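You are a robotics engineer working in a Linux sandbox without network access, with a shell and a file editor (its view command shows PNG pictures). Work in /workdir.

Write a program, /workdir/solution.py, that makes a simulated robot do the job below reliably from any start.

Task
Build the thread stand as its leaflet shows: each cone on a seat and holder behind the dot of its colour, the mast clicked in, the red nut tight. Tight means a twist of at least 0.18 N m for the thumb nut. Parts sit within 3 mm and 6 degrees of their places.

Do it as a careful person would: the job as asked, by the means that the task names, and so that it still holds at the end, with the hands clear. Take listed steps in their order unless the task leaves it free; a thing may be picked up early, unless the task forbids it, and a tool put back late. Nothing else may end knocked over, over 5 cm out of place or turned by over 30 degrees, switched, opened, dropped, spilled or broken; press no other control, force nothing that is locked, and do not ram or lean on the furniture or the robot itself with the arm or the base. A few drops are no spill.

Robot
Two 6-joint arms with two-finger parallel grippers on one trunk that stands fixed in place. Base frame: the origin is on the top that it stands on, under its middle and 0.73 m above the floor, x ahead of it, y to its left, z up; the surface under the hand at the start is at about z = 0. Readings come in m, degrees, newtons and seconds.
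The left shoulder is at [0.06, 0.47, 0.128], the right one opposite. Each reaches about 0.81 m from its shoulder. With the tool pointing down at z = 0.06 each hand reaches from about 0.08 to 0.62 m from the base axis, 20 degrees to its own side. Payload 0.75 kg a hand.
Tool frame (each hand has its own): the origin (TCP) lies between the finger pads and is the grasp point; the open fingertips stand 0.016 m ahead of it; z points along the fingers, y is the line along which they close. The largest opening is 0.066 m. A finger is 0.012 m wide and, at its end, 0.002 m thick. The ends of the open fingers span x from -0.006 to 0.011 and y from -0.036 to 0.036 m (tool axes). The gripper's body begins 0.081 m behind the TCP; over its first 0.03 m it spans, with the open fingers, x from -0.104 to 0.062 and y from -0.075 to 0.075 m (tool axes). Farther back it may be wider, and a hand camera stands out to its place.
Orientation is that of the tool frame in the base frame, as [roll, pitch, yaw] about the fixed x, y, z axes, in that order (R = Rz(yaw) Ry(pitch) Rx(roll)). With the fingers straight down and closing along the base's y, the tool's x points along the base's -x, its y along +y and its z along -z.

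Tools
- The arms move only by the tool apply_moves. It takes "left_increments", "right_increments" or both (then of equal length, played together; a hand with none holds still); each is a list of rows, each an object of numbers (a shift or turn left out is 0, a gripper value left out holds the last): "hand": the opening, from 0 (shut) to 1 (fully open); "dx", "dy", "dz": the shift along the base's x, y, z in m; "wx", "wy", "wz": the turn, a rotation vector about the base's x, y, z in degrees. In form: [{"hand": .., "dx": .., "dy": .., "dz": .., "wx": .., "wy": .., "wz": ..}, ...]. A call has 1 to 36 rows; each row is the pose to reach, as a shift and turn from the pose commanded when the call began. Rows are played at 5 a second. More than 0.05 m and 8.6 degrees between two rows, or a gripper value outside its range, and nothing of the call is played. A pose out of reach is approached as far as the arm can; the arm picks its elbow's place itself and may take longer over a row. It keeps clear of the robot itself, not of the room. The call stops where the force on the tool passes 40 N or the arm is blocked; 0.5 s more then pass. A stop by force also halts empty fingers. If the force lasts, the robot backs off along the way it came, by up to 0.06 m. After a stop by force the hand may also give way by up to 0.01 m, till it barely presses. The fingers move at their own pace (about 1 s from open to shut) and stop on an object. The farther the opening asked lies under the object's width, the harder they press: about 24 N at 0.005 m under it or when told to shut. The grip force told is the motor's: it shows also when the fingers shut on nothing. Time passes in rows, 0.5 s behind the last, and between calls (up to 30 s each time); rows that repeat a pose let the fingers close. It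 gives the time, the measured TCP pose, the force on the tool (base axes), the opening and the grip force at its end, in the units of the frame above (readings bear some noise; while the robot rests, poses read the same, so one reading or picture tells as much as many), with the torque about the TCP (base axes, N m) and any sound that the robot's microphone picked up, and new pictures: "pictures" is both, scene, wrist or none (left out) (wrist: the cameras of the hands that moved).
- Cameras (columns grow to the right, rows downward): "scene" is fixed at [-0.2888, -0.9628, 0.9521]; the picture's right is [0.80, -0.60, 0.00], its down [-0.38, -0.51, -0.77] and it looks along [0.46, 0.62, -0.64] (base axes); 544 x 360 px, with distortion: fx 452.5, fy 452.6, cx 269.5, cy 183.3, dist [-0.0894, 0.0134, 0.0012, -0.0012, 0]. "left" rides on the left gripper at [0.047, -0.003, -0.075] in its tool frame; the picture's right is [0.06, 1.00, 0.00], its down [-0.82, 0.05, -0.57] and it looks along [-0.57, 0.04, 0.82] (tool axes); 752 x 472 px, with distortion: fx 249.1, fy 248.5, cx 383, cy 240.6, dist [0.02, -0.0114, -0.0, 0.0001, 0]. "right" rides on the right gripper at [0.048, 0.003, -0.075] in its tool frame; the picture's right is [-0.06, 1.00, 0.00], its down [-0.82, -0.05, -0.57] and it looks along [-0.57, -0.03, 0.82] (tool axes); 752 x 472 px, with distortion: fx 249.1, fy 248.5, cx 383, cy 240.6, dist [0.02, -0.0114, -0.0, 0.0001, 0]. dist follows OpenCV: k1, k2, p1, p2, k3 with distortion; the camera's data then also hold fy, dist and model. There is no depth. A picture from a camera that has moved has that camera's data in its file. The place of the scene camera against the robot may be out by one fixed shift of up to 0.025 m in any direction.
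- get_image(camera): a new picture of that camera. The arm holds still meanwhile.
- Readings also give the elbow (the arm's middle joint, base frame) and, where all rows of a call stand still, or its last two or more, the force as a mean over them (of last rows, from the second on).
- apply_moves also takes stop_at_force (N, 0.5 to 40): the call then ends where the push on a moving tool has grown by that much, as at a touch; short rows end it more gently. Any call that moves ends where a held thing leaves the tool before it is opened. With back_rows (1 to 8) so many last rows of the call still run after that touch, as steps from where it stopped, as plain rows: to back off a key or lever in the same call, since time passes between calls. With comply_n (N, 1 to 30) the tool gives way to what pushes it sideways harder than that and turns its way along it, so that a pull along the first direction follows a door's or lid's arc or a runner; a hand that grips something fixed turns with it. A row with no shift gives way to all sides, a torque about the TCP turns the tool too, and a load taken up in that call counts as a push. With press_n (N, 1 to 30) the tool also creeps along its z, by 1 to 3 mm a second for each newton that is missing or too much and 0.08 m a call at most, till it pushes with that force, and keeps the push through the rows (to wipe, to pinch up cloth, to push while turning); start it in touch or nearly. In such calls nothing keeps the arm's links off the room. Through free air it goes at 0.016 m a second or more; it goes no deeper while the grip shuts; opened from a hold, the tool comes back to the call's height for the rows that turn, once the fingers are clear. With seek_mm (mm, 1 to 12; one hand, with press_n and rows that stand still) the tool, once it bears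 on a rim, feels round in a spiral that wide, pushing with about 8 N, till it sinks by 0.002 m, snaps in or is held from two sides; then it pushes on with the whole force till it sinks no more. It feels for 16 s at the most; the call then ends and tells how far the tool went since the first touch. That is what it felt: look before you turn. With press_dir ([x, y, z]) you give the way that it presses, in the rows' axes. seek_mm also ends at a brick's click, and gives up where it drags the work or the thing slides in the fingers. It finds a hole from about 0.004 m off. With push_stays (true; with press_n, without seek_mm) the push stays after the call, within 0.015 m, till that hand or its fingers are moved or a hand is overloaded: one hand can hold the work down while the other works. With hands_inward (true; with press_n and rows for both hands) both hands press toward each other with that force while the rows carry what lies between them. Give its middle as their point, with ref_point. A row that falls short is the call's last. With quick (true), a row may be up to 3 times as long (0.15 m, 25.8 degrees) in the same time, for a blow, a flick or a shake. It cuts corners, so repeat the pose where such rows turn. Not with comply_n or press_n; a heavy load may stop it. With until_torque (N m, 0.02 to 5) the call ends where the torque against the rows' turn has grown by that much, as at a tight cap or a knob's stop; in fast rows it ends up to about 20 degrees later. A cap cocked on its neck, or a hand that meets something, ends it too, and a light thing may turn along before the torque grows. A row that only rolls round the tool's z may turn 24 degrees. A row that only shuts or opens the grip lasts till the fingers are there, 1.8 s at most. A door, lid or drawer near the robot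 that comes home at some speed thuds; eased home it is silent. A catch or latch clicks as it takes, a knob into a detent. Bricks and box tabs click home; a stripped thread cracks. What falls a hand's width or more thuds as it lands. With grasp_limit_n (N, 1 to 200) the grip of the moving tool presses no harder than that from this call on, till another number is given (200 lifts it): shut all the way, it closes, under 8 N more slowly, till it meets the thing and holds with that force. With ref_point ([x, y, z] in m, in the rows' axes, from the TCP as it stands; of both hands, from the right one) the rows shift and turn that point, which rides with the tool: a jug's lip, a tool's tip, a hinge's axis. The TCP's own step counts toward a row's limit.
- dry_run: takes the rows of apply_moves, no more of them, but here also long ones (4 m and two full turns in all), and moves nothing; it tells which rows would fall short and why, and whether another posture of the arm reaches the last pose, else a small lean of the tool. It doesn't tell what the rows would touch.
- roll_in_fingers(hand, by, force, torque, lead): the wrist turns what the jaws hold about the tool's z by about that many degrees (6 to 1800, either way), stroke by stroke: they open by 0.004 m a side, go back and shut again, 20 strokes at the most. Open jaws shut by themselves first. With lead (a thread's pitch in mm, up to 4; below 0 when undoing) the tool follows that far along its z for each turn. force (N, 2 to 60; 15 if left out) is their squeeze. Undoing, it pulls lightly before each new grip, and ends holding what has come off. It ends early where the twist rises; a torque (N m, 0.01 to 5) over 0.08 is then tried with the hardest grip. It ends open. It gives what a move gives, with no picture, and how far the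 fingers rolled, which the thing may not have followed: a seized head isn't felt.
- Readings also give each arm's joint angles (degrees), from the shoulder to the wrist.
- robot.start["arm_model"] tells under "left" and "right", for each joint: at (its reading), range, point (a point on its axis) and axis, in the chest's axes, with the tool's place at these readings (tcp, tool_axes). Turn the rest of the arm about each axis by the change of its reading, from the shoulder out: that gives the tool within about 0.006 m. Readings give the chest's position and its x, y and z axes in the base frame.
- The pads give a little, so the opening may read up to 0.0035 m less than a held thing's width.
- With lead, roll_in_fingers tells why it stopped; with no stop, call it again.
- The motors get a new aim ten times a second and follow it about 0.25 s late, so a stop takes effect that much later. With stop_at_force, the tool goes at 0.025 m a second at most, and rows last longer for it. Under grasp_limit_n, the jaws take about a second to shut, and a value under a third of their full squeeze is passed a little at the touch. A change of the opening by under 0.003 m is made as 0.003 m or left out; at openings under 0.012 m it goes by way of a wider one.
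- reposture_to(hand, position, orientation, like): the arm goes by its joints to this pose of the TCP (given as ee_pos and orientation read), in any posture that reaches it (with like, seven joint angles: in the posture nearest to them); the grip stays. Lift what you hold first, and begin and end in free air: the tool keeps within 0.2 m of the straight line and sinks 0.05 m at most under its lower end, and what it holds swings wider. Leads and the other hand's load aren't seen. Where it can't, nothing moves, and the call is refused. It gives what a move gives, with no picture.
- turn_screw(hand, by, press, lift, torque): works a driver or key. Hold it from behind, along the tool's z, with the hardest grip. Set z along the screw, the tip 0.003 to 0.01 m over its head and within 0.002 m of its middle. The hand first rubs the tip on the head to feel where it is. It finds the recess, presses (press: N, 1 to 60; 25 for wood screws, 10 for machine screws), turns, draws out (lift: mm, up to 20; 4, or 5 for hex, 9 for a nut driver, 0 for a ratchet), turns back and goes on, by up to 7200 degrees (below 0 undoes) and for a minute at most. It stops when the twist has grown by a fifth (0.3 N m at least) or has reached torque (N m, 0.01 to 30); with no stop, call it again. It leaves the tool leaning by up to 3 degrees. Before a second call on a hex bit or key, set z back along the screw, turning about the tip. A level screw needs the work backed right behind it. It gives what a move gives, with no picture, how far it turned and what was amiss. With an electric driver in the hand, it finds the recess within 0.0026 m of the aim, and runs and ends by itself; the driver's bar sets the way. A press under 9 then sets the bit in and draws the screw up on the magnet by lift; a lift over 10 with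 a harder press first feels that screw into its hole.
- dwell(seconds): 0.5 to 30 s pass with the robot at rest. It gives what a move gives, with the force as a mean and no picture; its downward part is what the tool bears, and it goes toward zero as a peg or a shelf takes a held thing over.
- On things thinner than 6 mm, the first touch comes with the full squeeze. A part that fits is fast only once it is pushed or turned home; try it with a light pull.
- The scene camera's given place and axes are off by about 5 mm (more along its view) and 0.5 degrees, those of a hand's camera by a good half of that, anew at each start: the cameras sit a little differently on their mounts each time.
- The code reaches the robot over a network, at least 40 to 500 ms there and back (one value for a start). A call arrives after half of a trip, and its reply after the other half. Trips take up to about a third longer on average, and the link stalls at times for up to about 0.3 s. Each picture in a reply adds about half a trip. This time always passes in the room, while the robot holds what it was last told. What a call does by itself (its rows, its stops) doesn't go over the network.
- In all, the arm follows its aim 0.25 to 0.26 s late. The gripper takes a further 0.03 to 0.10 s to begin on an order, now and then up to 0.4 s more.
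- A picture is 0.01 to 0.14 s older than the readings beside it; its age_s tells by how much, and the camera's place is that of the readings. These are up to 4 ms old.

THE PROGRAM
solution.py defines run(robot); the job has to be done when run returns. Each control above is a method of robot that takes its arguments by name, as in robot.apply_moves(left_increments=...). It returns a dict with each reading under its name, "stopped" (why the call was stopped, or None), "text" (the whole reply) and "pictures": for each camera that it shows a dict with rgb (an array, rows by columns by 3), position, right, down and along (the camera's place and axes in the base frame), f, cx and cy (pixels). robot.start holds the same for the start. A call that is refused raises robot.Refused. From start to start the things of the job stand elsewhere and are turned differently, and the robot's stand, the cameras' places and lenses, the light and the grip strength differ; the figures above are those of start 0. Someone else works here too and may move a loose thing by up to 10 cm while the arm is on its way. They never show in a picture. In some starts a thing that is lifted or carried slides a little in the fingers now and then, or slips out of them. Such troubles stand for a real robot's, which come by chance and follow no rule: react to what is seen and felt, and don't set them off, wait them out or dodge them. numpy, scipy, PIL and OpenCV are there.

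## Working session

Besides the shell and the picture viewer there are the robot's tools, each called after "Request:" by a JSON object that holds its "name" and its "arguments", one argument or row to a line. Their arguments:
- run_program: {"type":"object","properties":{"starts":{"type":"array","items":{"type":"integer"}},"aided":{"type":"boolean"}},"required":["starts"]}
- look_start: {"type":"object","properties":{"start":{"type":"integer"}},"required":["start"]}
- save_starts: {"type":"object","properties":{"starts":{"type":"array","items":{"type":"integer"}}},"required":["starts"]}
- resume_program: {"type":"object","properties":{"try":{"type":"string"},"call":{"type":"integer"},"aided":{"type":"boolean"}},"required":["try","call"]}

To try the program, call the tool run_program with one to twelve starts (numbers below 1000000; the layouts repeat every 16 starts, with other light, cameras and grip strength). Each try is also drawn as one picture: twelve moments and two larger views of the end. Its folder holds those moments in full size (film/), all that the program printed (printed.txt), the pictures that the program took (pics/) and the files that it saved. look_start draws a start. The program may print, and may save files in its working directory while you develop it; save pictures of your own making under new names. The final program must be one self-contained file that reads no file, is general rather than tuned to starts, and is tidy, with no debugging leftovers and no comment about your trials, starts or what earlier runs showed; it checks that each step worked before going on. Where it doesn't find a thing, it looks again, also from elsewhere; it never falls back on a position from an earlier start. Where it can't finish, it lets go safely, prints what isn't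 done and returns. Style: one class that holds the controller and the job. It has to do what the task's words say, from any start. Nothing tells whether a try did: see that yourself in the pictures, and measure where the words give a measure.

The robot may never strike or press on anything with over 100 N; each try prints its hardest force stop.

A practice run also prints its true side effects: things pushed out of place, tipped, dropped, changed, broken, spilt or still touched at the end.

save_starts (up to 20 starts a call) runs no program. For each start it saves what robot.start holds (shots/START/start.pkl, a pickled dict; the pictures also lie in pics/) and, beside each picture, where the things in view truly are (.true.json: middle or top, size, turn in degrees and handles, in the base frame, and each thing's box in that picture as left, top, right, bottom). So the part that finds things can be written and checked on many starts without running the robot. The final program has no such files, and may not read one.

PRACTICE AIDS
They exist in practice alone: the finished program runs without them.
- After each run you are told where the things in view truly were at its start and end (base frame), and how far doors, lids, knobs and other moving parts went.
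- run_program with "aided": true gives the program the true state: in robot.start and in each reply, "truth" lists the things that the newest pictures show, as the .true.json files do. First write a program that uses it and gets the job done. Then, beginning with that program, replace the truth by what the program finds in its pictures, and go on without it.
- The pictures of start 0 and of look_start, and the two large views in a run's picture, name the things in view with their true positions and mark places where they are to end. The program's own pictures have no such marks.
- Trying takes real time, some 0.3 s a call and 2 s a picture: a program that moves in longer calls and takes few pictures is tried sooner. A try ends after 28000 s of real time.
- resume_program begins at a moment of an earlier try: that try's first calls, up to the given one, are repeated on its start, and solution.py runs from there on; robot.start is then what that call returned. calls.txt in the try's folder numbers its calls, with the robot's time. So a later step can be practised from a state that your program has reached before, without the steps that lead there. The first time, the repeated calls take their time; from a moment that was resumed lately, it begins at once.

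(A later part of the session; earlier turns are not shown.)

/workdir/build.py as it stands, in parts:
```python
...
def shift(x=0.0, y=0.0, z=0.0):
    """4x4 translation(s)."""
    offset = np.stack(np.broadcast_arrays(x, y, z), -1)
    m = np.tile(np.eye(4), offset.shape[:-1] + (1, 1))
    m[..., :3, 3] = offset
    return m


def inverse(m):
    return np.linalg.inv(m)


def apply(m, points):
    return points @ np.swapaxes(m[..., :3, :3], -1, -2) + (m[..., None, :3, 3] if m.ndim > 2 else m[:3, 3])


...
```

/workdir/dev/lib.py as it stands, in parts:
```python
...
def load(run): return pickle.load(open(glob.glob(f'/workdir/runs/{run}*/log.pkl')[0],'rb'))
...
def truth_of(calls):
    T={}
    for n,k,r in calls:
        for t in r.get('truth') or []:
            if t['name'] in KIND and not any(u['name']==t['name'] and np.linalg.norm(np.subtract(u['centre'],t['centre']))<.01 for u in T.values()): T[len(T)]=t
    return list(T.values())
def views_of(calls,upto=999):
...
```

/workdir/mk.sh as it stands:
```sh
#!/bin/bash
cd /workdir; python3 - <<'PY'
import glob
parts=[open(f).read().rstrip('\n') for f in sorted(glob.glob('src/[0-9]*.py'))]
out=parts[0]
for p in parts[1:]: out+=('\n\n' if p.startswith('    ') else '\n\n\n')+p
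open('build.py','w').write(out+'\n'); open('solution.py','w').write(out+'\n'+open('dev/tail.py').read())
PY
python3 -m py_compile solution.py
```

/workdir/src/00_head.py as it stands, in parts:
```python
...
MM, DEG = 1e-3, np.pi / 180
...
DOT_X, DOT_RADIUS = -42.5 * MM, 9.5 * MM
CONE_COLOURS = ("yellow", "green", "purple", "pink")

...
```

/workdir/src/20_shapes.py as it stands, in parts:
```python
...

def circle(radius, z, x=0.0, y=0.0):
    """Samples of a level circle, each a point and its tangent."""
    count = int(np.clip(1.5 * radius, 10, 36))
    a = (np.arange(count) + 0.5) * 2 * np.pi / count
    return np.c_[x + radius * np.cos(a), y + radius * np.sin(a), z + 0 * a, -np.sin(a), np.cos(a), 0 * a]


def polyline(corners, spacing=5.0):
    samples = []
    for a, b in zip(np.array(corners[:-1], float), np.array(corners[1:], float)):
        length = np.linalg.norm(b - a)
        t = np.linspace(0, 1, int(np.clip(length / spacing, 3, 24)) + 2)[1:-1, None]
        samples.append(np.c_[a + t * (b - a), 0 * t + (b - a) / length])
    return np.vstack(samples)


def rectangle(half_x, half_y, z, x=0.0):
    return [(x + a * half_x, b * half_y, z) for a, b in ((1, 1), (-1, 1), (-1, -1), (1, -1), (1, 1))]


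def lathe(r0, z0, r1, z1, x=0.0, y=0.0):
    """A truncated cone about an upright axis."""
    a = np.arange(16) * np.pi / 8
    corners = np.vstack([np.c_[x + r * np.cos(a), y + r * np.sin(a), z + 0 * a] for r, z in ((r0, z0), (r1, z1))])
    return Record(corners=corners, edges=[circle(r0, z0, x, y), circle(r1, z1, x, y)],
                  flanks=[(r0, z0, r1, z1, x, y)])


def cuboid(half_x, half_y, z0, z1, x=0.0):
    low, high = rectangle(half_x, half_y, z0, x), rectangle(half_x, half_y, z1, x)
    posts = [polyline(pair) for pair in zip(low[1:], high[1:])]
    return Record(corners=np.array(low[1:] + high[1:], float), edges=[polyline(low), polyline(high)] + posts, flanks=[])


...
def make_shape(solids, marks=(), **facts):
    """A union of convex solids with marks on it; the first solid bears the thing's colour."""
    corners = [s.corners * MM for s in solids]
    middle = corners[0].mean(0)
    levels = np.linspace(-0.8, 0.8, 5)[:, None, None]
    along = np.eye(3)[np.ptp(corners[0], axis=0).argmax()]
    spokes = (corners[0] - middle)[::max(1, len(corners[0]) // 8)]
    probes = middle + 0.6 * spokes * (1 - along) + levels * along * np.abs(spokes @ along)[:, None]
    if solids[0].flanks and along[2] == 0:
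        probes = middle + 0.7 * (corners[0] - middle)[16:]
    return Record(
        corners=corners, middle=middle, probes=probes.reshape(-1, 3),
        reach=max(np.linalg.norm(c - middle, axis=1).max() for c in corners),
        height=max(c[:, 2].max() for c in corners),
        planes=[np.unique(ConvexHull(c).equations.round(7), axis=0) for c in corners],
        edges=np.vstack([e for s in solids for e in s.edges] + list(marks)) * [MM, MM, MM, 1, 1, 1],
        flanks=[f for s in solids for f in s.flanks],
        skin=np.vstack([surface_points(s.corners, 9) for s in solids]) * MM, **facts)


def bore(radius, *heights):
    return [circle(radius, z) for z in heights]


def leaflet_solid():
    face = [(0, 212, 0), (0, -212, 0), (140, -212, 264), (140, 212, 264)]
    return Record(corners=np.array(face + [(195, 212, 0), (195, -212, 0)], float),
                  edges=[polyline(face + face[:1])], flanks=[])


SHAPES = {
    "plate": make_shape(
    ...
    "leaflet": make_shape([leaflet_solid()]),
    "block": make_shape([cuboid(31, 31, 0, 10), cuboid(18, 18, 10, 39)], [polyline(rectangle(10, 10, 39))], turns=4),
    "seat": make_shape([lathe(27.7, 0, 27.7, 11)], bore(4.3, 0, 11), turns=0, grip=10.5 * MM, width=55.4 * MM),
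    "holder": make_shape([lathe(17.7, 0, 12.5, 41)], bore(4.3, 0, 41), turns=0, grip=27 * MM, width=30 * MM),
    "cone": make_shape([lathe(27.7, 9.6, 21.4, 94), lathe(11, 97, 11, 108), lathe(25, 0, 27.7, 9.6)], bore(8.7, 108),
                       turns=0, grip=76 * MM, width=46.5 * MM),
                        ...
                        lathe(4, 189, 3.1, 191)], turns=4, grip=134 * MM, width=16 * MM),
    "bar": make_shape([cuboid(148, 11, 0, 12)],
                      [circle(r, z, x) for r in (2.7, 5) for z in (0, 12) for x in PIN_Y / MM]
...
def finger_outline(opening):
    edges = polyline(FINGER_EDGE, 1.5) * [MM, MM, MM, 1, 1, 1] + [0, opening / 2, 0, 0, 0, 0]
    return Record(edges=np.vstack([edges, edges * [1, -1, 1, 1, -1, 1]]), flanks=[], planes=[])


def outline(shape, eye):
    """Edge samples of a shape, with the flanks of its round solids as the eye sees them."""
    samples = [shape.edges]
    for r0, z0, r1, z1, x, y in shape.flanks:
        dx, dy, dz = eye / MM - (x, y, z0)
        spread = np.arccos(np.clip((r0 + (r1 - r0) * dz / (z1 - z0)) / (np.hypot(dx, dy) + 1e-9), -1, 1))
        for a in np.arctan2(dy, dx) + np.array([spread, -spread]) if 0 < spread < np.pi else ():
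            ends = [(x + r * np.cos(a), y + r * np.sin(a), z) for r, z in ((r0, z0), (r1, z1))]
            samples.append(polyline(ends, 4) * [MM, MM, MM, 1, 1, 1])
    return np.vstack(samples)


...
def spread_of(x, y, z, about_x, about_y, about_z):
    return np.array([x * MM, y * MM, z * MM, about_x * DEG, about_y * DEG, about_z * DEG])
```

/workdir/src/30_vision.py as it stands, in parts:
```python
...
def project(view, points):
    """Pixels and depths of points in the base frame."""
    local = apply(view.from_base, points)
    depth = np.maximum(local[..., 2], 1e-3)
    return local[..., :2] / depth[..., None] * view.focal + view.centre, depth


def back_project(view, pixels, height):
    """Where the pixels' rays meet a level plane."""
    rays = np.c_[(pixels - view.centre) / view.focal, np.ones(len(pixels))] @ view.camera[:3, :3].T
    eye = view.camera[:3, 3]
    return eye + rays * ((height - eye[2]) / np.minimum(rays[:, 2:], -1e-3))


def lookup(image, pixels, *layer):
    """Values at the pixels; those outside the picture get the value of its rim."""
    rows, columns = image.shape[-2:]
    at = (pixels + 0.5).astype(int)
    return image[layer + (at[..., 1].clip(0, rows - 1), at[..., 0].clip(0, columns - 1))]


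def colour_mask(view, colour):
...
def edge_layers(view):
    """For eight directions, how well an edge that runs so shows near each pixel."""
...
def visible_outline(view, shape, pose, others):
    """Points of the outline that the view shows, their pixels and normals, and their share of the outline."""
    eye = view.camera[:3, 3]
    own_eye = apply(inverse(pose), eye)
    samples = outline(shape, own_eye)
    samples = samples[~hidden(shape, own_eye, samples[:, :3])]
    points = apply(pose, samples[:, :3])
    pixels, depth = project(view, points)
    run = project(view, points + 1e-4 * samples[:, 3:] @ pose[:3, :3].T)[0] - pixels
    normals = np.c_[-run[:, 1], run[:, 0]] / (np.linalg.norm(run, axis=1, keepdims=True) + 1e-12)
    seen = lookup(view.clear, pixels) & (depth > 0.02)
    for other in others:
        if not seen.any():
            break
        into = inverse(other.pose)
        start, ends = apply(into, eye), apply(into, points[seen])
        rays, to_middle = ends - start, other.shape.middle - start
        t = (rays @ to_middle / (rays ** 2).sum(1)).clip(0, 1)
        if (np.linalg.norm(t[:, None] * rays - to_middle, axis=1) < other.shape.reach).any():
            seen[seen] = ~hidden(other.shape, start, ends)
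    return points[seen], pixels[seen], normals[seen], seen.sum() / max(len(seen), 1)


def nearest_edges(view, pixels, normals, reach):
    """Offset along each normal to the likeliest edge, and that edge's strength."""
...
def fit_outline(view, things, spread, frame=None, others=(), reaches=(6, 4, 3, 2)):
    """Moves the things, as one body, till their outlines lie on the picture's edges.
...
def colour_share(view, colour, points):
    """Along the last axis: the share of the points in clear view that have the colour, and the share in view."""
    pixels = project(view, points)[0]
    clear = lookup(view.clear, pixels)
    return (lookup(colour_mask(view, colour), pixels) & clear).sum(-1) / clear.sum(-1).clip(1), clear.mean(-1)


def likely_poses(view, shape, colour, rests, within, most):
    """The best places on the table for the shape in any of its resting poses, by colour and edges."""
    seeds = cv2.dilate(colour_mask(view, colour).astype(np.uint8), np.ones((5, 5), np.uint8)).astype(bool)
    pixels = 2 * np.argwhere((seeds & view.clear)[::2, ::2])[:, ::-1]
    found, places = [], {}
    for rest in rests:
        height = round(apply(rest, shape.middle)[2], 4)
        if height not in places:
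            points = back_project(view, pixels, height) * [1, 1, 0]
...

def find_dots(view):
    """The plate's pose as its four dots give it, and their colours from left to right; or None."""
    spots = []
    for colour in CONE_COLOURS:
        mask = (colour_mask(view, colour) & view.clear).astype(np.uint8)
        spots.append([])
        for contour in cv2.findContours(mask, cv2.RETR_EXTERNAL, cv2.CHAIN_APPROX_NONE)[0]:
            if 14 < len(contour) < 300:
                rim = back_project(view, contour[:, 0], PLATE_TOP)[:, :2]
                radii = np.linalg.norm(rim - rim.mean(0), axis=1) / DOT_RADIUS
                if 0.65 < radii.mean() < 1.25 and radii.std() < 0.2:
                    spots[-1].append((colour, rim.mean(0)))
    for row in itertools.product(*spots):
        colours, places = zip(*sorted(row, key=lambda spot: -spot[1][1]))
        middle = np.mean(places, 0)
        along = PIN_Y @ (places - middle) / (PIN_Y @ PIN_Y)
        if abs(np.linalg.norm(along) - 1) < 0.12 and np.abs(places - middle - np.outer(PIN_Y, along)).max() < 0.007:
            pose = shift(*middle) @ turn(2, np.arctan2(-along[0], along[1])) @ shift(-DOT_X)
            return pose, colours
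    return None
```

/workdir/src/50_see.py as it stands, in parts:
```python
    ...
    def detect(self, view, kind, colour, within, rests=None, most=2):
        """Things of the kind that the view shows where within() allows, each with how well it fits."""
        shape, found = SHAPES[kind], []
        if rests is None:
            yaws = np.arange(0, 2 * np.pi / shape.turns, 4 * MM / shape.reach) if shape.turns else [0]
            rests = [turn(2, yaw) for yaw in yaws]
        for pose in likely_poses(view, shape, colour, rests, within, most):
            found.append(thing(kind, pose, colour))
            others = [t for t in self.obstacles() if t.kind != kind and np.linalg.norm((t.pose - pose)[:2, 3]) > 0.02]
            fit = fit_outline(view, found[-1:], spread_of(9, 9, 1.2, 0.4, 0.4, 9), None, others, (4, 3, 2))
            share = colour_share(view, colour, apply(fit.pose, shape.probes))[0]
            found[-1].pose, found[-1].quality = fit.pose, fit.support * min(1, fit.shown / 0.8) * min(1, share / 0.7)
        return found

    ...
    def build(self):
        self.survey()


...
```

View /tmp/a.png

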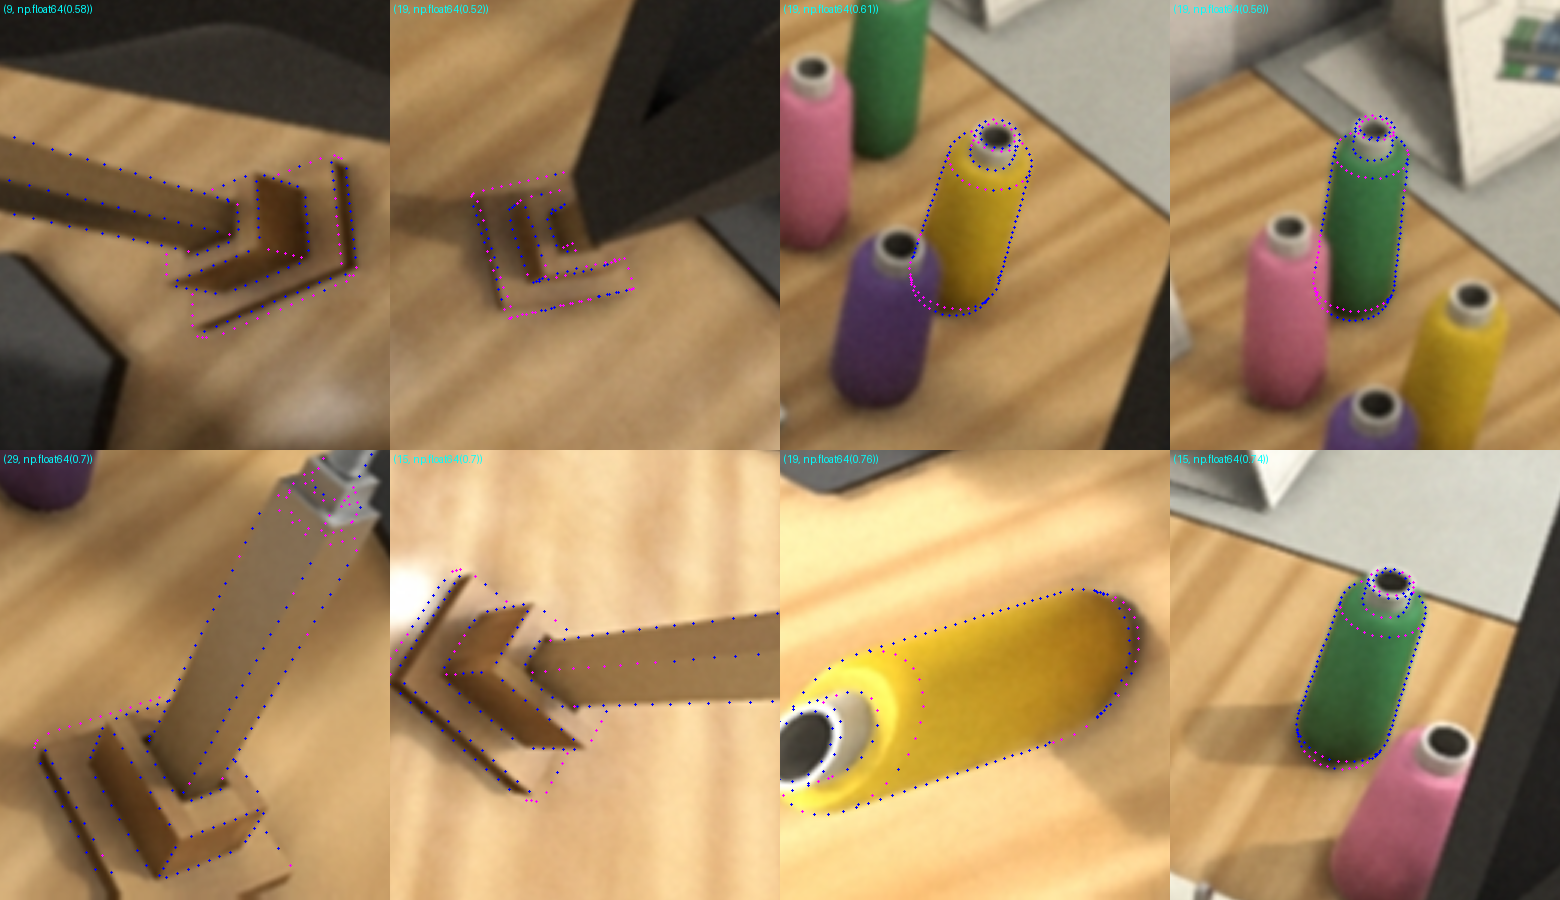

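```bash
cd /workdir && python3 - <<'EOF'
s=open('src/20_shapes.py').read()
s=s.replace('''def lathe(r0, z0, r1, z1, x=0.0, y=0.0):
    """A truncated cone about an upright axis."""''','''def lathe(r0, z0, r1, z1, x=0.0, y=0.0, rounded=False):
    """A truncated cone about an upright axis; rounded rims show only against the background."""''')
s=s.replace('''    return Record(corners=corners, edges=[circle(r0, z0, x, y), circle(r1, z1, x, y)],
                  flanks=[(r0, z0, r1, z1, x, y)])''','''    rims = [circle(r0, z0, x, y), circle(r1, z1, x, y)]
    return Record(corners=corners, flanks=[(r0, z0, r1, z1, x, y)], edges=[] if rounded else rims,
                  brows=rims if rounded else [])''')
s=s.replace('''    return Record(corners=np.array(low[1:] + high[1:], float), edges=[polyline(low), polyline(high)] + posts, flanks=[])''',
'''    return Record(corners=np.array(low[1:] + high[1:], float), flanks=[], brows=[],
                  edges=[polyline(low), polyline(high)] + posts)''')
s=s.replace('''edges=[polyline(face + face[:1])], flanks=[])''','''edges=[polyline(face + face[:1])], flanks=[], brows=[])''')
s=s.replace('''        edges=np.vstack([e for s in solids for e in s.edges] + list(marks)) * [MM, MM, MM, 1, 1, 1],''',
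'''        edges=np.vstack([e for s in solids for e in s.edges] + list(marks)) * SAMPLE_UNITS,
        brows=np.vstack([np.zeros((0, 6))] + [e for s in solids for e in s.brows]) * SAMPLE_UNITS,''')
s=s.replace('[MM, MM, MM, 1, 1, 1]','SAMPLE_UNITS')
s=s.replace('def circle(','SAMPLE_UNITS = np.array([MM, MM, MM, 1, 1, 1])\n\n\ndef circle(',1)
s=s.replace('''flanks=[], planes=[])''','''brows=np.zeros((0, 6)), flanks=[], planes=[])''')
s=s.replace('''    """Edge samples of a shape, with the flanks of its round solids as the eye sees them."""
    samples = [shape.edges]
''','''    """The samples of a shape's edges and silhouette that the eye sees, all in the shape's frame."""
    behind = shape.brows[:, :3] + 0.1 * (shape.brows[:, :3] - eye)
    samples = [shape.edges, shape.brows[~hidden(shape, eye, behind)]]
''')
s=s.replace('''    return np.vstack(samples)


def hidden''','''    samples = np.vstack(samples)
    return samples[~hidden(shape, eye, samples[:, :3])]


def hidden''')
a=s.index('    "cone": make'); b=s.index('    "bar": make')
s=s[:a]+'''    "cone": make_shape([lathe(27.7, 9.6, 21.4, 94, rounded=True), lathe(11, 97, 11, 108),
                        lathe(24, 0, 27.7, 9.6, rounded=True)], bore(8.7, 108), turns=0, grip=76 * MM, width=46.5 * MM),
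    "mast": make_shape(mast_solids(0), turns=4, grip=144 * MM, width=16 * MM),
'''+s[b:]
a=s.index('    "block": make'); b=s.index('    "seat": make')
s=s[:a]+'''    "block": make_shape(BLOCK_SOLIDS, [polyline(rectangle(10, 10, 39))], turns=4),
    "mast in block": make_shape(BLOCK_SOLIDS + mast_solids(MAST_FOOT / MM), turns=4),
'''+s[b:]
s=s.replace('''SHAPES = {''','''def mast_solids(z):
    return [cuboid(8, 8, z, z + 164.5), cuboid(5.35, 5.35, z + 164.5, z + 175.5), lathe(4, z + 175.5, 4, z + 199),
            lathe(4, z + 199, 3.1, z + 201)]


BLOCK_SOLIDS = [cuboid(31, 31, 0, 6), cuboid(18, 18, 6, 39)]
SHAPES = {''')
open('src/20_shapes.py','w').write(s)
s=open('src/00_head.py').read()
s=s.replace('CONE_COLOURS =','MAST_FOOT = 10.5 * MM  # above the table, while the mast waits in its wooden block\nCONE_COLOURS =')
open('src/00_head.py','w').write(s)
s=open('src/30_vision.py').read()
s=s.replace('''    own_eye = apply(inverse(pose), eye)
    samples = outline(shape, own_eye)
    samples = samples[~hidden(shape, own_eye, samples[:, :3])]
''','''    samples = outline(shape, apply(inverse(pose), eye))
''')
a=s.index('def likely_poses'); b=s.index('def find_dots')
s=s[:a]+'''def edge_scores(view, places, samples):
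    """How well the picture's edges match the outline samples, shifted to each of the places."""
    points = places[:, None] + samples[:, :3]
    pixels = project(view, points)[0]
    run = project(view, points + 1e-3 * samples[:, 3:])[0] - pixels
    layer = np.round(np.arctan2(run[..., 1], run[..., 0]) * 8 / np.pi).astype(int) % 8
    clear = lookup(view.clear, pixels)
    return (lookup(edge_layers(view), pixels, layer) * clear).sum(1) / (0.8 * clear.sum(1) + 0.2 * len(samples))


def likely_poses(view, shape, colour, rests, within, most):
    """The best places on the table for the shape in any of its resting poses, by colour and edges."""
    seeds = cv2.dilate(colour_mask(view, colour).astype(np.uint8), np.ones((5, 5), np.uint8)).astype(bool)
    stride = 2 if len(rests) < 4 else 3
    pixels = stride * np.argwhere((seeds & view.clear)[::stride, ::stride])[:, ::-1]
    found, places, eye = [], {}, view.camera[:3, 3]
    for rest in rests:
        height = round(apply(rest, shape.middle)[2], 4)
        if height not in places:
            points = back_project(view, pixels, height) * [1, 1, 0]
            places[height] = points[within(points) & (np.linalg.norm(points - eye, axis=1) < 0.62)]
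        points, probes = places[height], apply(rest, shape.probes)
        for some, need in ((probes[[0, len(probes) // 2, -1]], 0.6), (probes[::3], 0.7)):
            share, seen = colour_share(view, colour, points[:, None] + some)
            points = points[(share >= need) & (seen > 0.3)]
        if len(points):
            samples = outline(shape, apply(inverse(rest), eye - np.median(points, 0)))
            samples = np.c_[apply(rest, samples[:, :3]), samples[:, 3:] @ rest[:3, :3].T]
            for count, keep in ((12, 400), (70, 40)):
                scores = edge_scores(view, points, samples[np.linspace(0, len(samples) - 1, count).astype(int)])
                order = np.argsort(-scores)[:keep]
                points, scores = points[order], scores[order]
            found += [(score, point, rest) for score, point in zip(scores, points) if score > 0.25]
    poses, taken = [], np.zeros((0, 3))
    for _, point, rest in sorted(found, key=lambda f: -f[0])[:600]:
        near = np.linalg.norm(taken - point, axis=1) < 0.015
        if len(poses) < most and near.sum() < 2 and not any(n and r is rest for n, (_, r) in zip(near, poses)):
            poses.append((point, rest))
            taken = np.vstack([taken, point])
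    return [shift(*point) @ rest for point, rest in poses]


'''+s[b:]
open('src/30_vision.py','w').write(s)
s=open('src/50_see.py').read()
s=s.replace("np.arange(0, 2 * np.pi / shape.turns, 4 * MM / shape.reach)","np.arange(0, 2 * np.pi / shape.turns, 6 * MM / shape.corners[0][:, :2].max())")
open('src/50_see.py','w').write(s)
EOF
./mk.sh; cd dev; cat >> lib.py <<'EOF'
def tune(build,params,obs,steps=(1,.4),spread=(9,9,.6,.3,.3,9)):
    "coordinate descent on shape parameters; obs: (view,pose)"
    def score(p):
        sh=build(p); tot=0
        for k,(v,pose) in enumerate(obs):
            f=fit_outline(v,[Record(shape=sh,pose=pose)],spread_of(*spread),None,(),(3,2))
            _,px,n,_=visible_outline(v,sh,f.pose,())
            if len(px)<10: continue
            off,s=nearest_edges(v,px,n,2); tot+=np.mean((s/10).clip(0,1)*np.exp(-.5*(off/.6)**2))
        return tot/len(obs)
    best=score(params)
    for st in steps:
        for k in params:
            for sg in (1,-1):
                while True:
                    p=dict(params); p[k]=round(p[k]+sg*st,2); sc=score(p)
                    if sc<=best: break
                    best,params=sc,p
        print(round(best,3),params)
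    return params
EOF
cat > t1.py <<'EOF'
from lib import *
O=[];C=[]
for run in ('010_start16','010_start17','009'):
    calls=load(run); T=truth_of(calls); b,V=views_of(calls); m=[t for t in T if 'mast' in t['name']][0]
    D=[(d.quality,v,d) for v in V for d in b.detect(v,'mast in block','wood',lambda p:np.linalg.norm(p[:,:2]-m['centre'][:2],axis=1)<.025,most=1)]
    print([round(float(d[0]),2) for d in D]); O+=[(v,d.pose) for q,v,d in sorted(D,key=lambda x:-x[0])[:4]]
    D=[(d.quality,v,d) for v in V for c in CONE_COLOURS for d in b.detect(v,'cone',c,b.in_work_area,most=1)]
    print([round(float(d[0]),2) for d in D]); C+=[(v,d.pose) for q,v,d in sorted(D,key=lambda x:-x[0])[:8]]
tune(lambda p:make_shape([cuboid(p['a'],p['a'],0,p['h']),cuboid(p['b'],p['b'],p['h'],p['H'])]+mast_solids(p['z']),[polyline(rectangle(p['i'],p['i'],p['H']))]),dict(a=31,h=6,b=18,H=39,z=10.5,i=10),O)
tune(lambda p:make_shape([lathe(p['r0'],p['z0'],p['r1'],p['z1'],rounded=True),lathe(p['n'],p['nz'],p['n'],108),lathe(p['f'],0,p['r0'],p['z0'],rounded=True)],bore(p['i'],108)),dict(r0=27.7,z0=9.6,r1=21.4,z1=94,n=11,nz=97,f=24,i=8.7),C)
EOF
time python3 t1.py
```

```text
[0.6, 0.61, 0.54, 0.38, 0.15]
[0.65, 0.84, 0.6, 0.73, 0.47, 0.14, 0.82, 0.57, 0.33, 0.88, 0.74, 0.72, 0.7, 0.87, 0.68, 0.86, 0.59, 0.84, 0.91, 0.79, 0.9, 0.47]
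[0.67, 0.62, 0.7, 0.6, 0.65, 0.48, 0.74, 0.27]
[0.84, 0.83, 0.94, 0.9, 0.94, 0.52, 0.58, 0.82, 0.82, 0.37, 0.67, 0.97, 0.72, 0.87, 0.66, 0.87, 0.97, 0.95, 0.22, 0.43, 0.66, 0.2, 0.75, 0.76, 0.49, 0.35]
[0.13, 0.71, 0.73, 0.75]
[0.37, 0.6, 0.9, 0.87, 0.85, 0.3, 0.82, 0.76, 0.82, 0.99, 0.88, 0.9, 0.97, 0.82, 0.52, 0.86, 0.81, 0.81, 0.96, 0.84, 0.71, 0.81, 0.88, 0.35]
0.631 {'a': 29, 'h': 9, 'b': 18, 'H': 39, 'z': 10.5, 'i': 10}
0.642 {'a': 28.2, 'h': 9, 'b': 18, 'H': 39.4, 'z': 10.1, 'i': 10}
0.821 {'r0': 27.7, 'z0': 9.6, 'r1': 21.4, 'z1': 94, 'n': 11, 'nz': 98, 'f': 24, 'i': 8.7}
0.821 {'r0': 27.7, 'z0': 9.2, 'r1': 21.4, 'z1': 94, 'n': 11, 'nz': 98, 'f': 24, 'i': 8.7}
real	0m17.165s
user	0m16.351s
sys	0m1.203s
```

```bash
cd /workdir; ls; cat mk.sh; wc -l src/*.py dev/*.py; cat src/00_head.py src/10_geo.py src/20_shapes.py
```

```text
__pycache__
build.py
dev
layout.py
mk.sh
pics
runs
shots
show_true.py
solution.py
src
start0
#!/bin/bash
cd /workdir; python3 - <<'PY'
import glob
parts=[open(f).read().rstrip('\n') for f in sorted(glob.glob('src/[0-9]*.py'))]
out=parts[0]
for p in parts[1:]: out+=('\n\n' if p.startswith('    ') else '\n\n\n')+p
open('build.py','w').write(out+'\n'); open('solution.py','w').write(out+'\n'+open('dev/tail.py').read())
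PY
python3 -m py_compile solution.py
   59 src/00_head.py
   94 src/10_geo.py
  171 src/20_shapes.py
  188 src/30_vision.py
  215 src/40_arm.py
  191 src/50_see.py
  104 dev/ba.py
   73 dev/ba2.py
   35 dev/ba3.py
    9 dev/col.py
   29 dev/col2.py
    9 dev/dots.py
   12 dev/em.py
   19 dev/em2.py
   21 dev/exp_common.py
   33 dev/fing.py
   35 dev/fing2.py
   33 dev/fing3.py
   29 dev/fing4.py
   18 dev/fr.py
   17 dev/fr2.py
   47 dev/kin.py
   21 dev/leaf.py
   75 dev/lib.py
   11 dev/mont.py
   21 dev/plot.py
   10 dev/t1.py
   33 dev/tail.py
   45 dev/tb.py
   24 dev/tb2.py
   64 dev/vis0.py
 1745 total
"""Builds the thread stand with two arms and their hand cameras.

The parts are found by fitting their known outlines to the pictures.  The screwed-down base
plate serves as a gauge, against which each arm's readings are calibrated.
"""
import itertools
from types import SimpleNamespace as Record

import cv2
import numpy as np
from scipy.optimize import least_squares
from scipy.sparse.csgraph import dijkstra
from scipy.spatial import ConvexHull
from scipy.spatial.transform import Rotation

MM, DEG = 1e-3, np.pi / 180

# The arm.  Joints: waist, shoulder, elbow, roll, pitch, spin.
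SHOULDER = {"left": np.array([0.06, 0.47, 0.128]), "right": np.array([0.06, -0.47, 0.128])}
UPPER_ARM, FOREARM, HAND_LENGTH = 0.30584, 0.30, 0.1997
JOINT_AXES = (2, 1, 1, 0, 1, 0)
JOINT_LOW = np.array([-150, -150, 20, -120, 18, -162]) * DEG
JOINT_HIGH = np.array([150, -14, 155, 120, 120, 162]) * DEG
LINK_WEIGHTS = ((1, (0.15, 0, 0), 7.8), (2, (0.15, 0, 0), 7.8), (6, (0, 0, -0.12), 6.9))
FRICTION_LEAD = np.array([0.12, 0.98, 0.5, 0.1, 0.17, 0.16]) * DEG
SAG_PER_LOAD = np.array([0, 0.22, 0.1, 0.7, 0.7, 0]) * DEG
FULL_OPENING = 0.066
PAD = np.array([2.5, 0, 9.0]) * MM
PARKED = {"left": (0.22, 0.33, 0.30), "right": (0.27, -0.45, 0.30)}

# One finger in mm: along the tool's x, outward from its pad, along the tool's z.
FINGER_HULLS = (
    ((9, 0, 17), (-1, 0, 17), (9, 2, 17), (-1, 2, 17), (-21, 4, -40), (-20, 4, -58), (20, 29, -41),
     (4, 28, -72), (18, 2, -35)),
    ((25, 23, -42), (25, 36.5, -43), (23, 29, -51), (14, 31, -69), (-9, 29, -71), (-21, 7, -64),
     (20, 3.5, -40)))
FINGER_EDGE = ((13.87, 15.1, -11.63), (8.86, 0.31, 16.82), (-1.02, -0.12, 15.66), (-21, 5.38, -39.78))

# The stand, in its plate's frame: x ahead, y along the pins, z up from the table.
PLATE_TOP, PIN_TOP, SOCKET_TOP = 11.8 * MM, 80 * MM, 41 * MM
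PIN_Y = np.array([134.3, 52.1, -52.1, -134.3]) * MM
DOT_X, DOT_RADIUS = -42.5 * MM, 9.5 * MM
MAST_FOOT = 10.5 * MM  # above the table, while the mast waits in its wooden block
CONE_COLOURS = ("yellow", "green", "purple", "pink")

# Ranges of log(R/G), log(B/G) and G, with the table's wood as the white reference.
WOOD = np.array([200.0, 148.0, 85.0])
COLOURS = {
    "yellow": ((0.1, 0.55), (-9, -0.8), (50, 999)),
    "green": ((-9, -0.2), (-9, 0.1), (25, 999)),
    "purple": ((0.15, 9), (0.15, 9), (0, 999)),
    "pink": ((0.3, 0.95), (-0.15, 0.15), (45, 999)),
    "red": ((0.62, 9), (-0.5, 0.0), (0, 999)),
    "brass": ((0.15, 0.7), (-9, -0.7), (0, 999)),
    "black": ((-0.2, 0.25), (-0.38, 0.2), (0, 115)),
    "grey": ((-0.15, 0.2), (-0.33, 0.15), (70, 230)),
    "white": ((-0.15, 0.2), (-0.38, 0.15), (100, 999)),
    "wood": ((0.16, 0.6), (-0.95, -0.33), (30, 999)),
}
# ---------------------------------------------------------------- geometry

def turn(axis, angle):
    """4x4 rotation(s) about the axis 0, 1 or 2."""
    angle = np.asarray(angle, float)
    m = np.zeros(angle.shape + (4, 4))
    i, j = (axis + 1) % 3, (axis + 2) % 3
    m[..., axis, axis] = m[..., 3, 3] = 1
    m[..., i, i] = m[..., j, j] = np.cos(angle)
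    m[..., j, i] = np.sin(angle)
    m[..., i, j] = -m[..., j, i]
    return m


def shift(x=0.0, y=0.0, z=0.0):
    """4x4 translation(s)."""
    offset = np.stack(np.broadcast_arrays(x, y, z), -1)
    m = np.tile(np.eye(4), offset.shape[:-1] + (1, 1))
    m[..., :3, 3] = offset
    return m


def inverse(m):
    return np.linalg.inv(m)


def apply(m, points):
    return points @ np.swapaxes(m[..., :3, :3], -1, -2) + (m[..., None, :3, 3] if m.ndim > 2 else m[:3, 3])


def from_twist(twist):
    m = shift(*twist[:3])
    m[:3, :3] = Rotation.from_rotvec(twist[3:]).as_matrix()
    return m


def to_twist(m):
    return np.r_[m[:3, 3], Rotation.from_matrix(m[:3, :3]).as_rotvec()]


def difference(a, b):
    """Shift and rotation vector, in the outer axes, that lead from pose b to pose a."""
    return np.r_[a[:3, 3] - b[:3, 3], Rotation.from_matrix(a[:3, :3] @ b[:3, :3].T).as_rotvec()]


def moved(m, step):
    """The pose m shifted and turned about its own origin by a step in the outer axes."""
    return shift(*m[:3, 3]) @ from_twist(step) @ shift(*-m[:3, 3]) @ m


def pointing(yaw, lean):
    """Tool orientation: fingers down, then swung by lean toward the heading yaw."""
    return turn(2, yaw) @ turn(1, np.pi - np.asarray(lean))


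# ---------------------------------------------------------------- arm kinematics

def link_frames(side, q):
    """Frames of the six joints and of the tool, shape (..., 7, 4, 4)."""
    frame, frames = shift(*SHOULDER[side]), []
    for j, (axis, length) in enumerate(zip(JOINT_AXES, (0, 0, UPPER_ARM, FOREARM, 0, 0))):
        frame = frame @ shift(length) @ turn(axis, q[..., j])
        frames.append(frame)
    frames.append(frame @ shift(HAND_LENGTH) @ turn(1, np.pi / 2))
    return np.stack(frames, -3)


def forward(side, q):
    return link_frames(side, q)[..., 6, :, :]


def joints_for(side, tool):
    """Elbow-up joint angles for the tool pose(s); NaN where out of reach."""
    wrist = tool[..., :3, 3] - HAND_LENGTH * tool[..., :3, 2] - SHOULDER[side]
    cosine = ((wrist ** 2).sum(-1) - UPPER_ARM ** 2 - FOREARM ** 2) / (2 * UPPER_ARM * FOREARM)
    elbow = np.arccos(np.where(np.abs(cosine) < 1, cosine, np.nan))
    waist = np.arctan2(wrist[..., 1], wrist[..., 0])
    shoulder = (-np.arctan2(wrist[..., 2], np.hypot(wrist[..., 0], wrist[..., 1]))
                - np.arctan2(FOREARM * np.sin(elbow), UPPER_ARM + FOREARM * cosine))
    w = turn(1, -shoulder - elbow) @ turn(2, -waist) @ tool @ turn(1, -np.pi / 2)
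    return np.stack([waist, shoulder, elbow, np.arctan2(w[..., 1, 0], -w[..., 2, 0]),
                     np.arccos(np.clip(w[..., 0, 0], -1, 1)), np.arctan2(w[..., 0, 1], w[..., 0, 2])], -1)


def gravity_load(q):
    """Rough torque (N m) that the arm's own weight puts on each joint."""
    frames = link_frames("left", q)
    load = np.zeros(q.shape)
    for link, place, weight in LINK_WEIGHTS:
        point = frames[..., link, :3, :] @ np.r_[place, 1]
        for j in range(1, min(link, 4) + 1):
            lever, axis = point - frames[..., j, :3, 3], frames[..., j, :3, JOINT_AXES[j]]
            load[..., j] += weight * (axis[..., 1] * lever[..., 0] - axis[..., 0] * lever[..., 1])
    return load
# ---------------------------------------------------------------- shapes (given in mm)

SAMPLE_UNITS = np.array([MM, MM, MM, 1, 1, 1])


def circle(radius, z, x=0.0, y=0.0):
    """Samples of a level circle, each a point and its tangent."""
    count = int(np.clip(1.5 * radius, 10, 36))
    a = (np.arange(count) + 0.5) * 2 * np.pi / count
    return np.c_[x + radius * np.cos(a), y + radius * np.sin(a), z + 0 * a, -np.sin(a), np.cos(a), 0 * a]


def polyline(corners, spacing=5.0):
    samples = []
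    for a, b in zip(np.array(corners[:-1], float), np.array(corners[1:], float)):
        length = np.linalg.norm(b - a)
        t = np.linspace(0, 1, int(np.clip(length / spacing, 3, 24)) + 2)[1:-1, None]
        samples.append(np.c_[a + t * (b - a), 0 * t + (b - a) / length])
    return np.vstack(samples)


def rectangle(half_x, half_y, z, x=0.0):
    return [(x + a * half_x, b * half_y, z) for a, b in ((1, 1), (-1, 1), (-1, -1), (1, -1), (1, 1))]


def lathe(r0, z0, r1, z1, x=0.0, y=0.0, rounded=False):
    """A truncated cone about an upright axis; rounded rims show only against the background."""
    a = np.arange(16) * np.pi / 8
    corners = np.vstack([np.c_[x + r * np.cos(a), y + r * np.sin(a), z + 0 * a] for r, z in ((r0, z0), (r1, z1))])
    rims = [circle(r0, z0, x, y), circle(r1, z1, x, y)]
    return Record(corners=corners, flanks=[(r0, z0, r1, z1, x, y)], edges=[] if rounded else rims,
                  brows=rims if rounded else [])


def cuboid(half_x, half_y, z0, z1, x=0.0):
    low, high = rectangle(half_x, half_y, z0, x), rectangle(half_x, half_y, z1, x)
    posts = [polyline(pair) for pair in zip(low[1:], high[1:])]
    return Record(corners=np.array(low[1:] + high[1:], float), flanks=[], brows=[],
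                  edges=[polyline(low), polyline(high)] + posts)


def surface_points(corners, spacing):
    """Points spread over the convex hull of the corners."""
    corners = np.array(corners, float)
    weights = np.array([(a, b, 24 - a - b) for a in range(25) for b in range(25 - a)]) / 24
    points = np.vstack([corners] + [weights @ corners[face] for face in ConvexHull(corners).simplices])
    return points[np.unique(np.round(points / spacing), axis=0, return_index=True)[1]]


def make_shape(solids, marks=(), **facts):
    """A union of convex solids with marks on it; the first solid bears the thing's colour."""
    corners = [s.corners * MM for s in solids]
    middle = corners[0].mean(0)
    levels = np.linspace(-0.8, 0.8, 5)[:, None, None]
    along = np.eye(3)[np.ptp(corners[0], axis=0).argmax()]
    spokes = (corners[0] - middle)[::max(1, len(corners[0]) // 8)]
    probes = middle + 0.6 * spokes * (1 - along) + levels * along * np.abs(spokes @ along)[:, None]
    if solids[0].flanks and along[2] == 0:
        probes = middle + 0.7 * (corners[0] - middle)[16:]
    return Record(
        corners=corners, middle=middle, probes=probes.reshape(-1, 3),
        reach=max(np.linalg.norm(c - middle, axis=1).max() for c in corners),
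        height=max(c[:, 2].max() for c in corners),
        planes=[np.unique(ConvexHull(c).equations.round(7), axis=0) for c in corners],
        edges=np.vstack([e for s in solids for e in s.edges] + list(marks)) * SAMPLE_UNITS,
        brows=np.vstack([np.zeros((0, 6))] + [e for s in solids for e in s.brows]) * SAMPLE_UNITS,
        flanks=[f for s in solids for f in s.flanks],
        skin=np.vstack([surface_points(s.corners, 9) for s in solids]) * MM, **facts)


def bore(radius, *heights):
    return [circle(radius, z) for z in heights]


def leaflet_solid():
    face = [(0, 212, 0), (0, -212, 0), (140, -212, 264), (140, 212, 264)]
    return Record(corners=np.array(face + [(195, 212, 0), (195, -212, 0)], float),
                  edges=[polyline(face + face[:1])], flanks=[], brows=[])


def mast_solids(z):
    return [cuboid(8, 8, z, z + 164.5), cuboid(5.35, 5.35, z + 164.5, z + 175.5), lathe(4, z + 175.5, 4, z + 199),
            lathe(4, z + 199, 3.1, z + 201)]


BLOCK_SOLIDS = [cuboid(31, 31, 0, 6), cuboid(18, 18, 6, 39)]
SHAPES = {
    "plate": make_shape(
        [cuboid(47.55, 174.3, 0, 11.8, -8.75), cuboid(15, 15, 11.8, 41)]
        + [lathe(3.9, 11.8, 3.9, 74, 0, y) for y in PIN_Y / MM] + [lathe(3.9, 74, 2, 80, 0, y) for y in PIN_Y / MM],
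        [circle(9.5, 11.8, -42.5, y) for y in PIN_Y / MM] + [polyline(rectangle(8.2, 8.2, 41))]
        + [circle(4.5, 11.8, x, y) for x in (-44, 30) for y in (-93, 93)]),
    "leaflet": make_shape([leaflet_solid()]),
    "block": make_shape(BLOCK_SOLIDS, [polyline(rectangle(10, 10, 39))], turns=4),
    "mast in block": make_shape(BLOCK_SOLIDS + mast_solids(MAST_FOOT / MM), turns=4),
    "seat": make_shape([lathe(27.7, 0, 27.7, 11)], bore(4.3, 0, 11), turns=0, grip=10.5 * MM, width=55.4 * MM),
    "holder": make_shape([lathe(17.7, 0, 12.5, 41)], bore(4.3, 0, 41), turns=0, grip=27 * MM, width=30 * MM),
    "cone": make_shape([lathe(27.7, 9.6, 21.4, 94, rounded=True), lathe(11, 97, 11, 108),
                        lathe(24, 0, 27.7, 9.6, rounded=True)], bore(8.7, 108), turns=0, grip=76 * MM, width=46.5 * MM),
    "mast": make_shape(mast_solids(0), turns=4, grip=144 * MM, width=16 * MM),
    "bar": make_shape([cuboid(148, 11, 0, 12)],
                      [circle(r, z, x) for r in (2.7, 5) for z in (0, 12) for x in PIN_Y / MM]
                      + [polyline(rectangle(5.6, 5.6, z)) for z in (0, 12)], turns=2, grip=10.5 * MM, width=22 * MM),
    "collar": make_shape([lathe(10.6, 0, 10.6, 10)], bore(4.3, 0, 10), turns=0, grip=10 * MM, width=21.2 * MM),
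    "nut": make_shape([lathe(15.6, 0, 15.6, 16)], bore(4, 0, 16), turns=0, grip=12 * MM, width=31 * MM),
    "arm base": make_shape([lathe(105, 0, 100, 30), lathe(80, 30, 75, 85), lathe(60, 85, 60, 160)]),
    "camera pole": make_shape([lathe(55, 0, 55, 30), lathe(35, 30, 35, 700)]),
}
FINGER_POINTS = np.vstack([surface_points(hull, 8) for hull in FINGER_HULLS]) * MM

# Balls (link, centre, radius) that enclose the arm and the gripper's body.
BALLS = ([(1, (x, 0, 0.06 * x / 0.3 - 0.01), 0.042) for x in np.linspace(0.14, 0.3, 4)]
         + [(2, (x, 0, 0), 0.04) for x in np.linspace(0, 0.3, 7)]
         + [(6, (0, 0, z), 0.04) for z in (-0.17, -0.135)]
         + [(6, (x, y, -0.103), 0.023) for x in (-0.02, 0.015) for y in (-0.055, -0.02, 0.02, 0.055)]
         + [(6, (x, y, z), 0.024) for x, z in ((-0.052, -0.115), (-0.084, -0.106), (0.044, -0.098))
            for y in (-0.012, 0.012)])


def both_fingers(points, opening):
    """Points of one finger, placed on both in the tool's frame."""
    points = points + [0, opening / 2, 0]
    return np.vstack([points, points * [1, -1, 1]])


def finger_outline(opening):
    edges = polyline(FINGER_EDGE, 1.5) * SAMPLE_UNITS + [0, opening / 2, 0, 0, 0, 0]
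    return Record(edges=np.vstack([edges, edges * [1, -1, 1, 1, -1, 1]]), brows=np.zeros((0, 6)), flanks=[], planes=[])


def outline(shape, eye):
    """The samples of a shape's edges and silhouette that the eye sees, all in the shape's frame."""
    behind = shape.brows[:, :3] + 0.1 * (shape.brows[:, :3] - eye)
    samples = [shape.edges, shape.brows[~hidden(shape, eye, behind)]]
    for r0, z0, r1, z1, x, y in shape.flanks:
        dx, dy, dz = eye / MM - (x, y, z0)
        spread = np.arccos(np.clip((r0 + (r1 - r0) * dz / (z1 - z0)) / (np.hypot(dx, dy) + 1e-9), -1, 1))
        for a in np.arctan2(dy, dx) + np.array([spread, -spread]) if 0 < spread < np.pi else ():
            ends = [(x + r * np.cos(a), y + r * np.sin(a), z) for r, z in ((r0, z0), (r1, z1))]
            samples.append(polyline(ends, 4) * SAMPLE_UNITS)
    samples = np.vstack(samples)
    return samples[~hidden(shape, eye, samples[:, :3])]


def hidden(shape, eye, points):
    """Which points the shape hides from the eye; all in the shape's frame."""
    result = np.zeros(len(points), bool)
    for planes in shape.planes:
        room, rate = -planes[:, 3] - 0.2 * MM - planes[:, :3] @ eye, (points - eye) @ planes[:, :3].T
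        t = room / np.where(rate == 0, 1e-12, rate)
        result |= np.where(rate < 0, t, 0).max(1) < np.where(rate >= 0, t, 1).min(1).clip(max=1)
    return result


def distance_to(shape, points):
    """A lower bound of the distance from points in its frame to the shape."""
    return np.min([(points @ p[:, :3].T + p[:, 3]).max(-1) for p in shape.planes], axis=0)


def resting(shape, rotation):
    """The pose in which the shape, so turned, touches the table with its middle over the origin."""
    x, y, _ = apply(rotation, shape.middle)
    return shift(-x, -y, -apply(rotation, np.vstack(shape.corners))[:, 2].min()) @ rotation


def thing(kind, pose, colour=None):
    return Record(kind=kind, shape=SHAPES[kind], pose=pose, colour=colour, placed=False, quality=0.0)


def spread_of(x, y, z, about_x, about_y, about_z):
    return np.array([x * MM, y * MM, z * MM, about_x * DEG, about_y * DEG, about_z * DEG])
```

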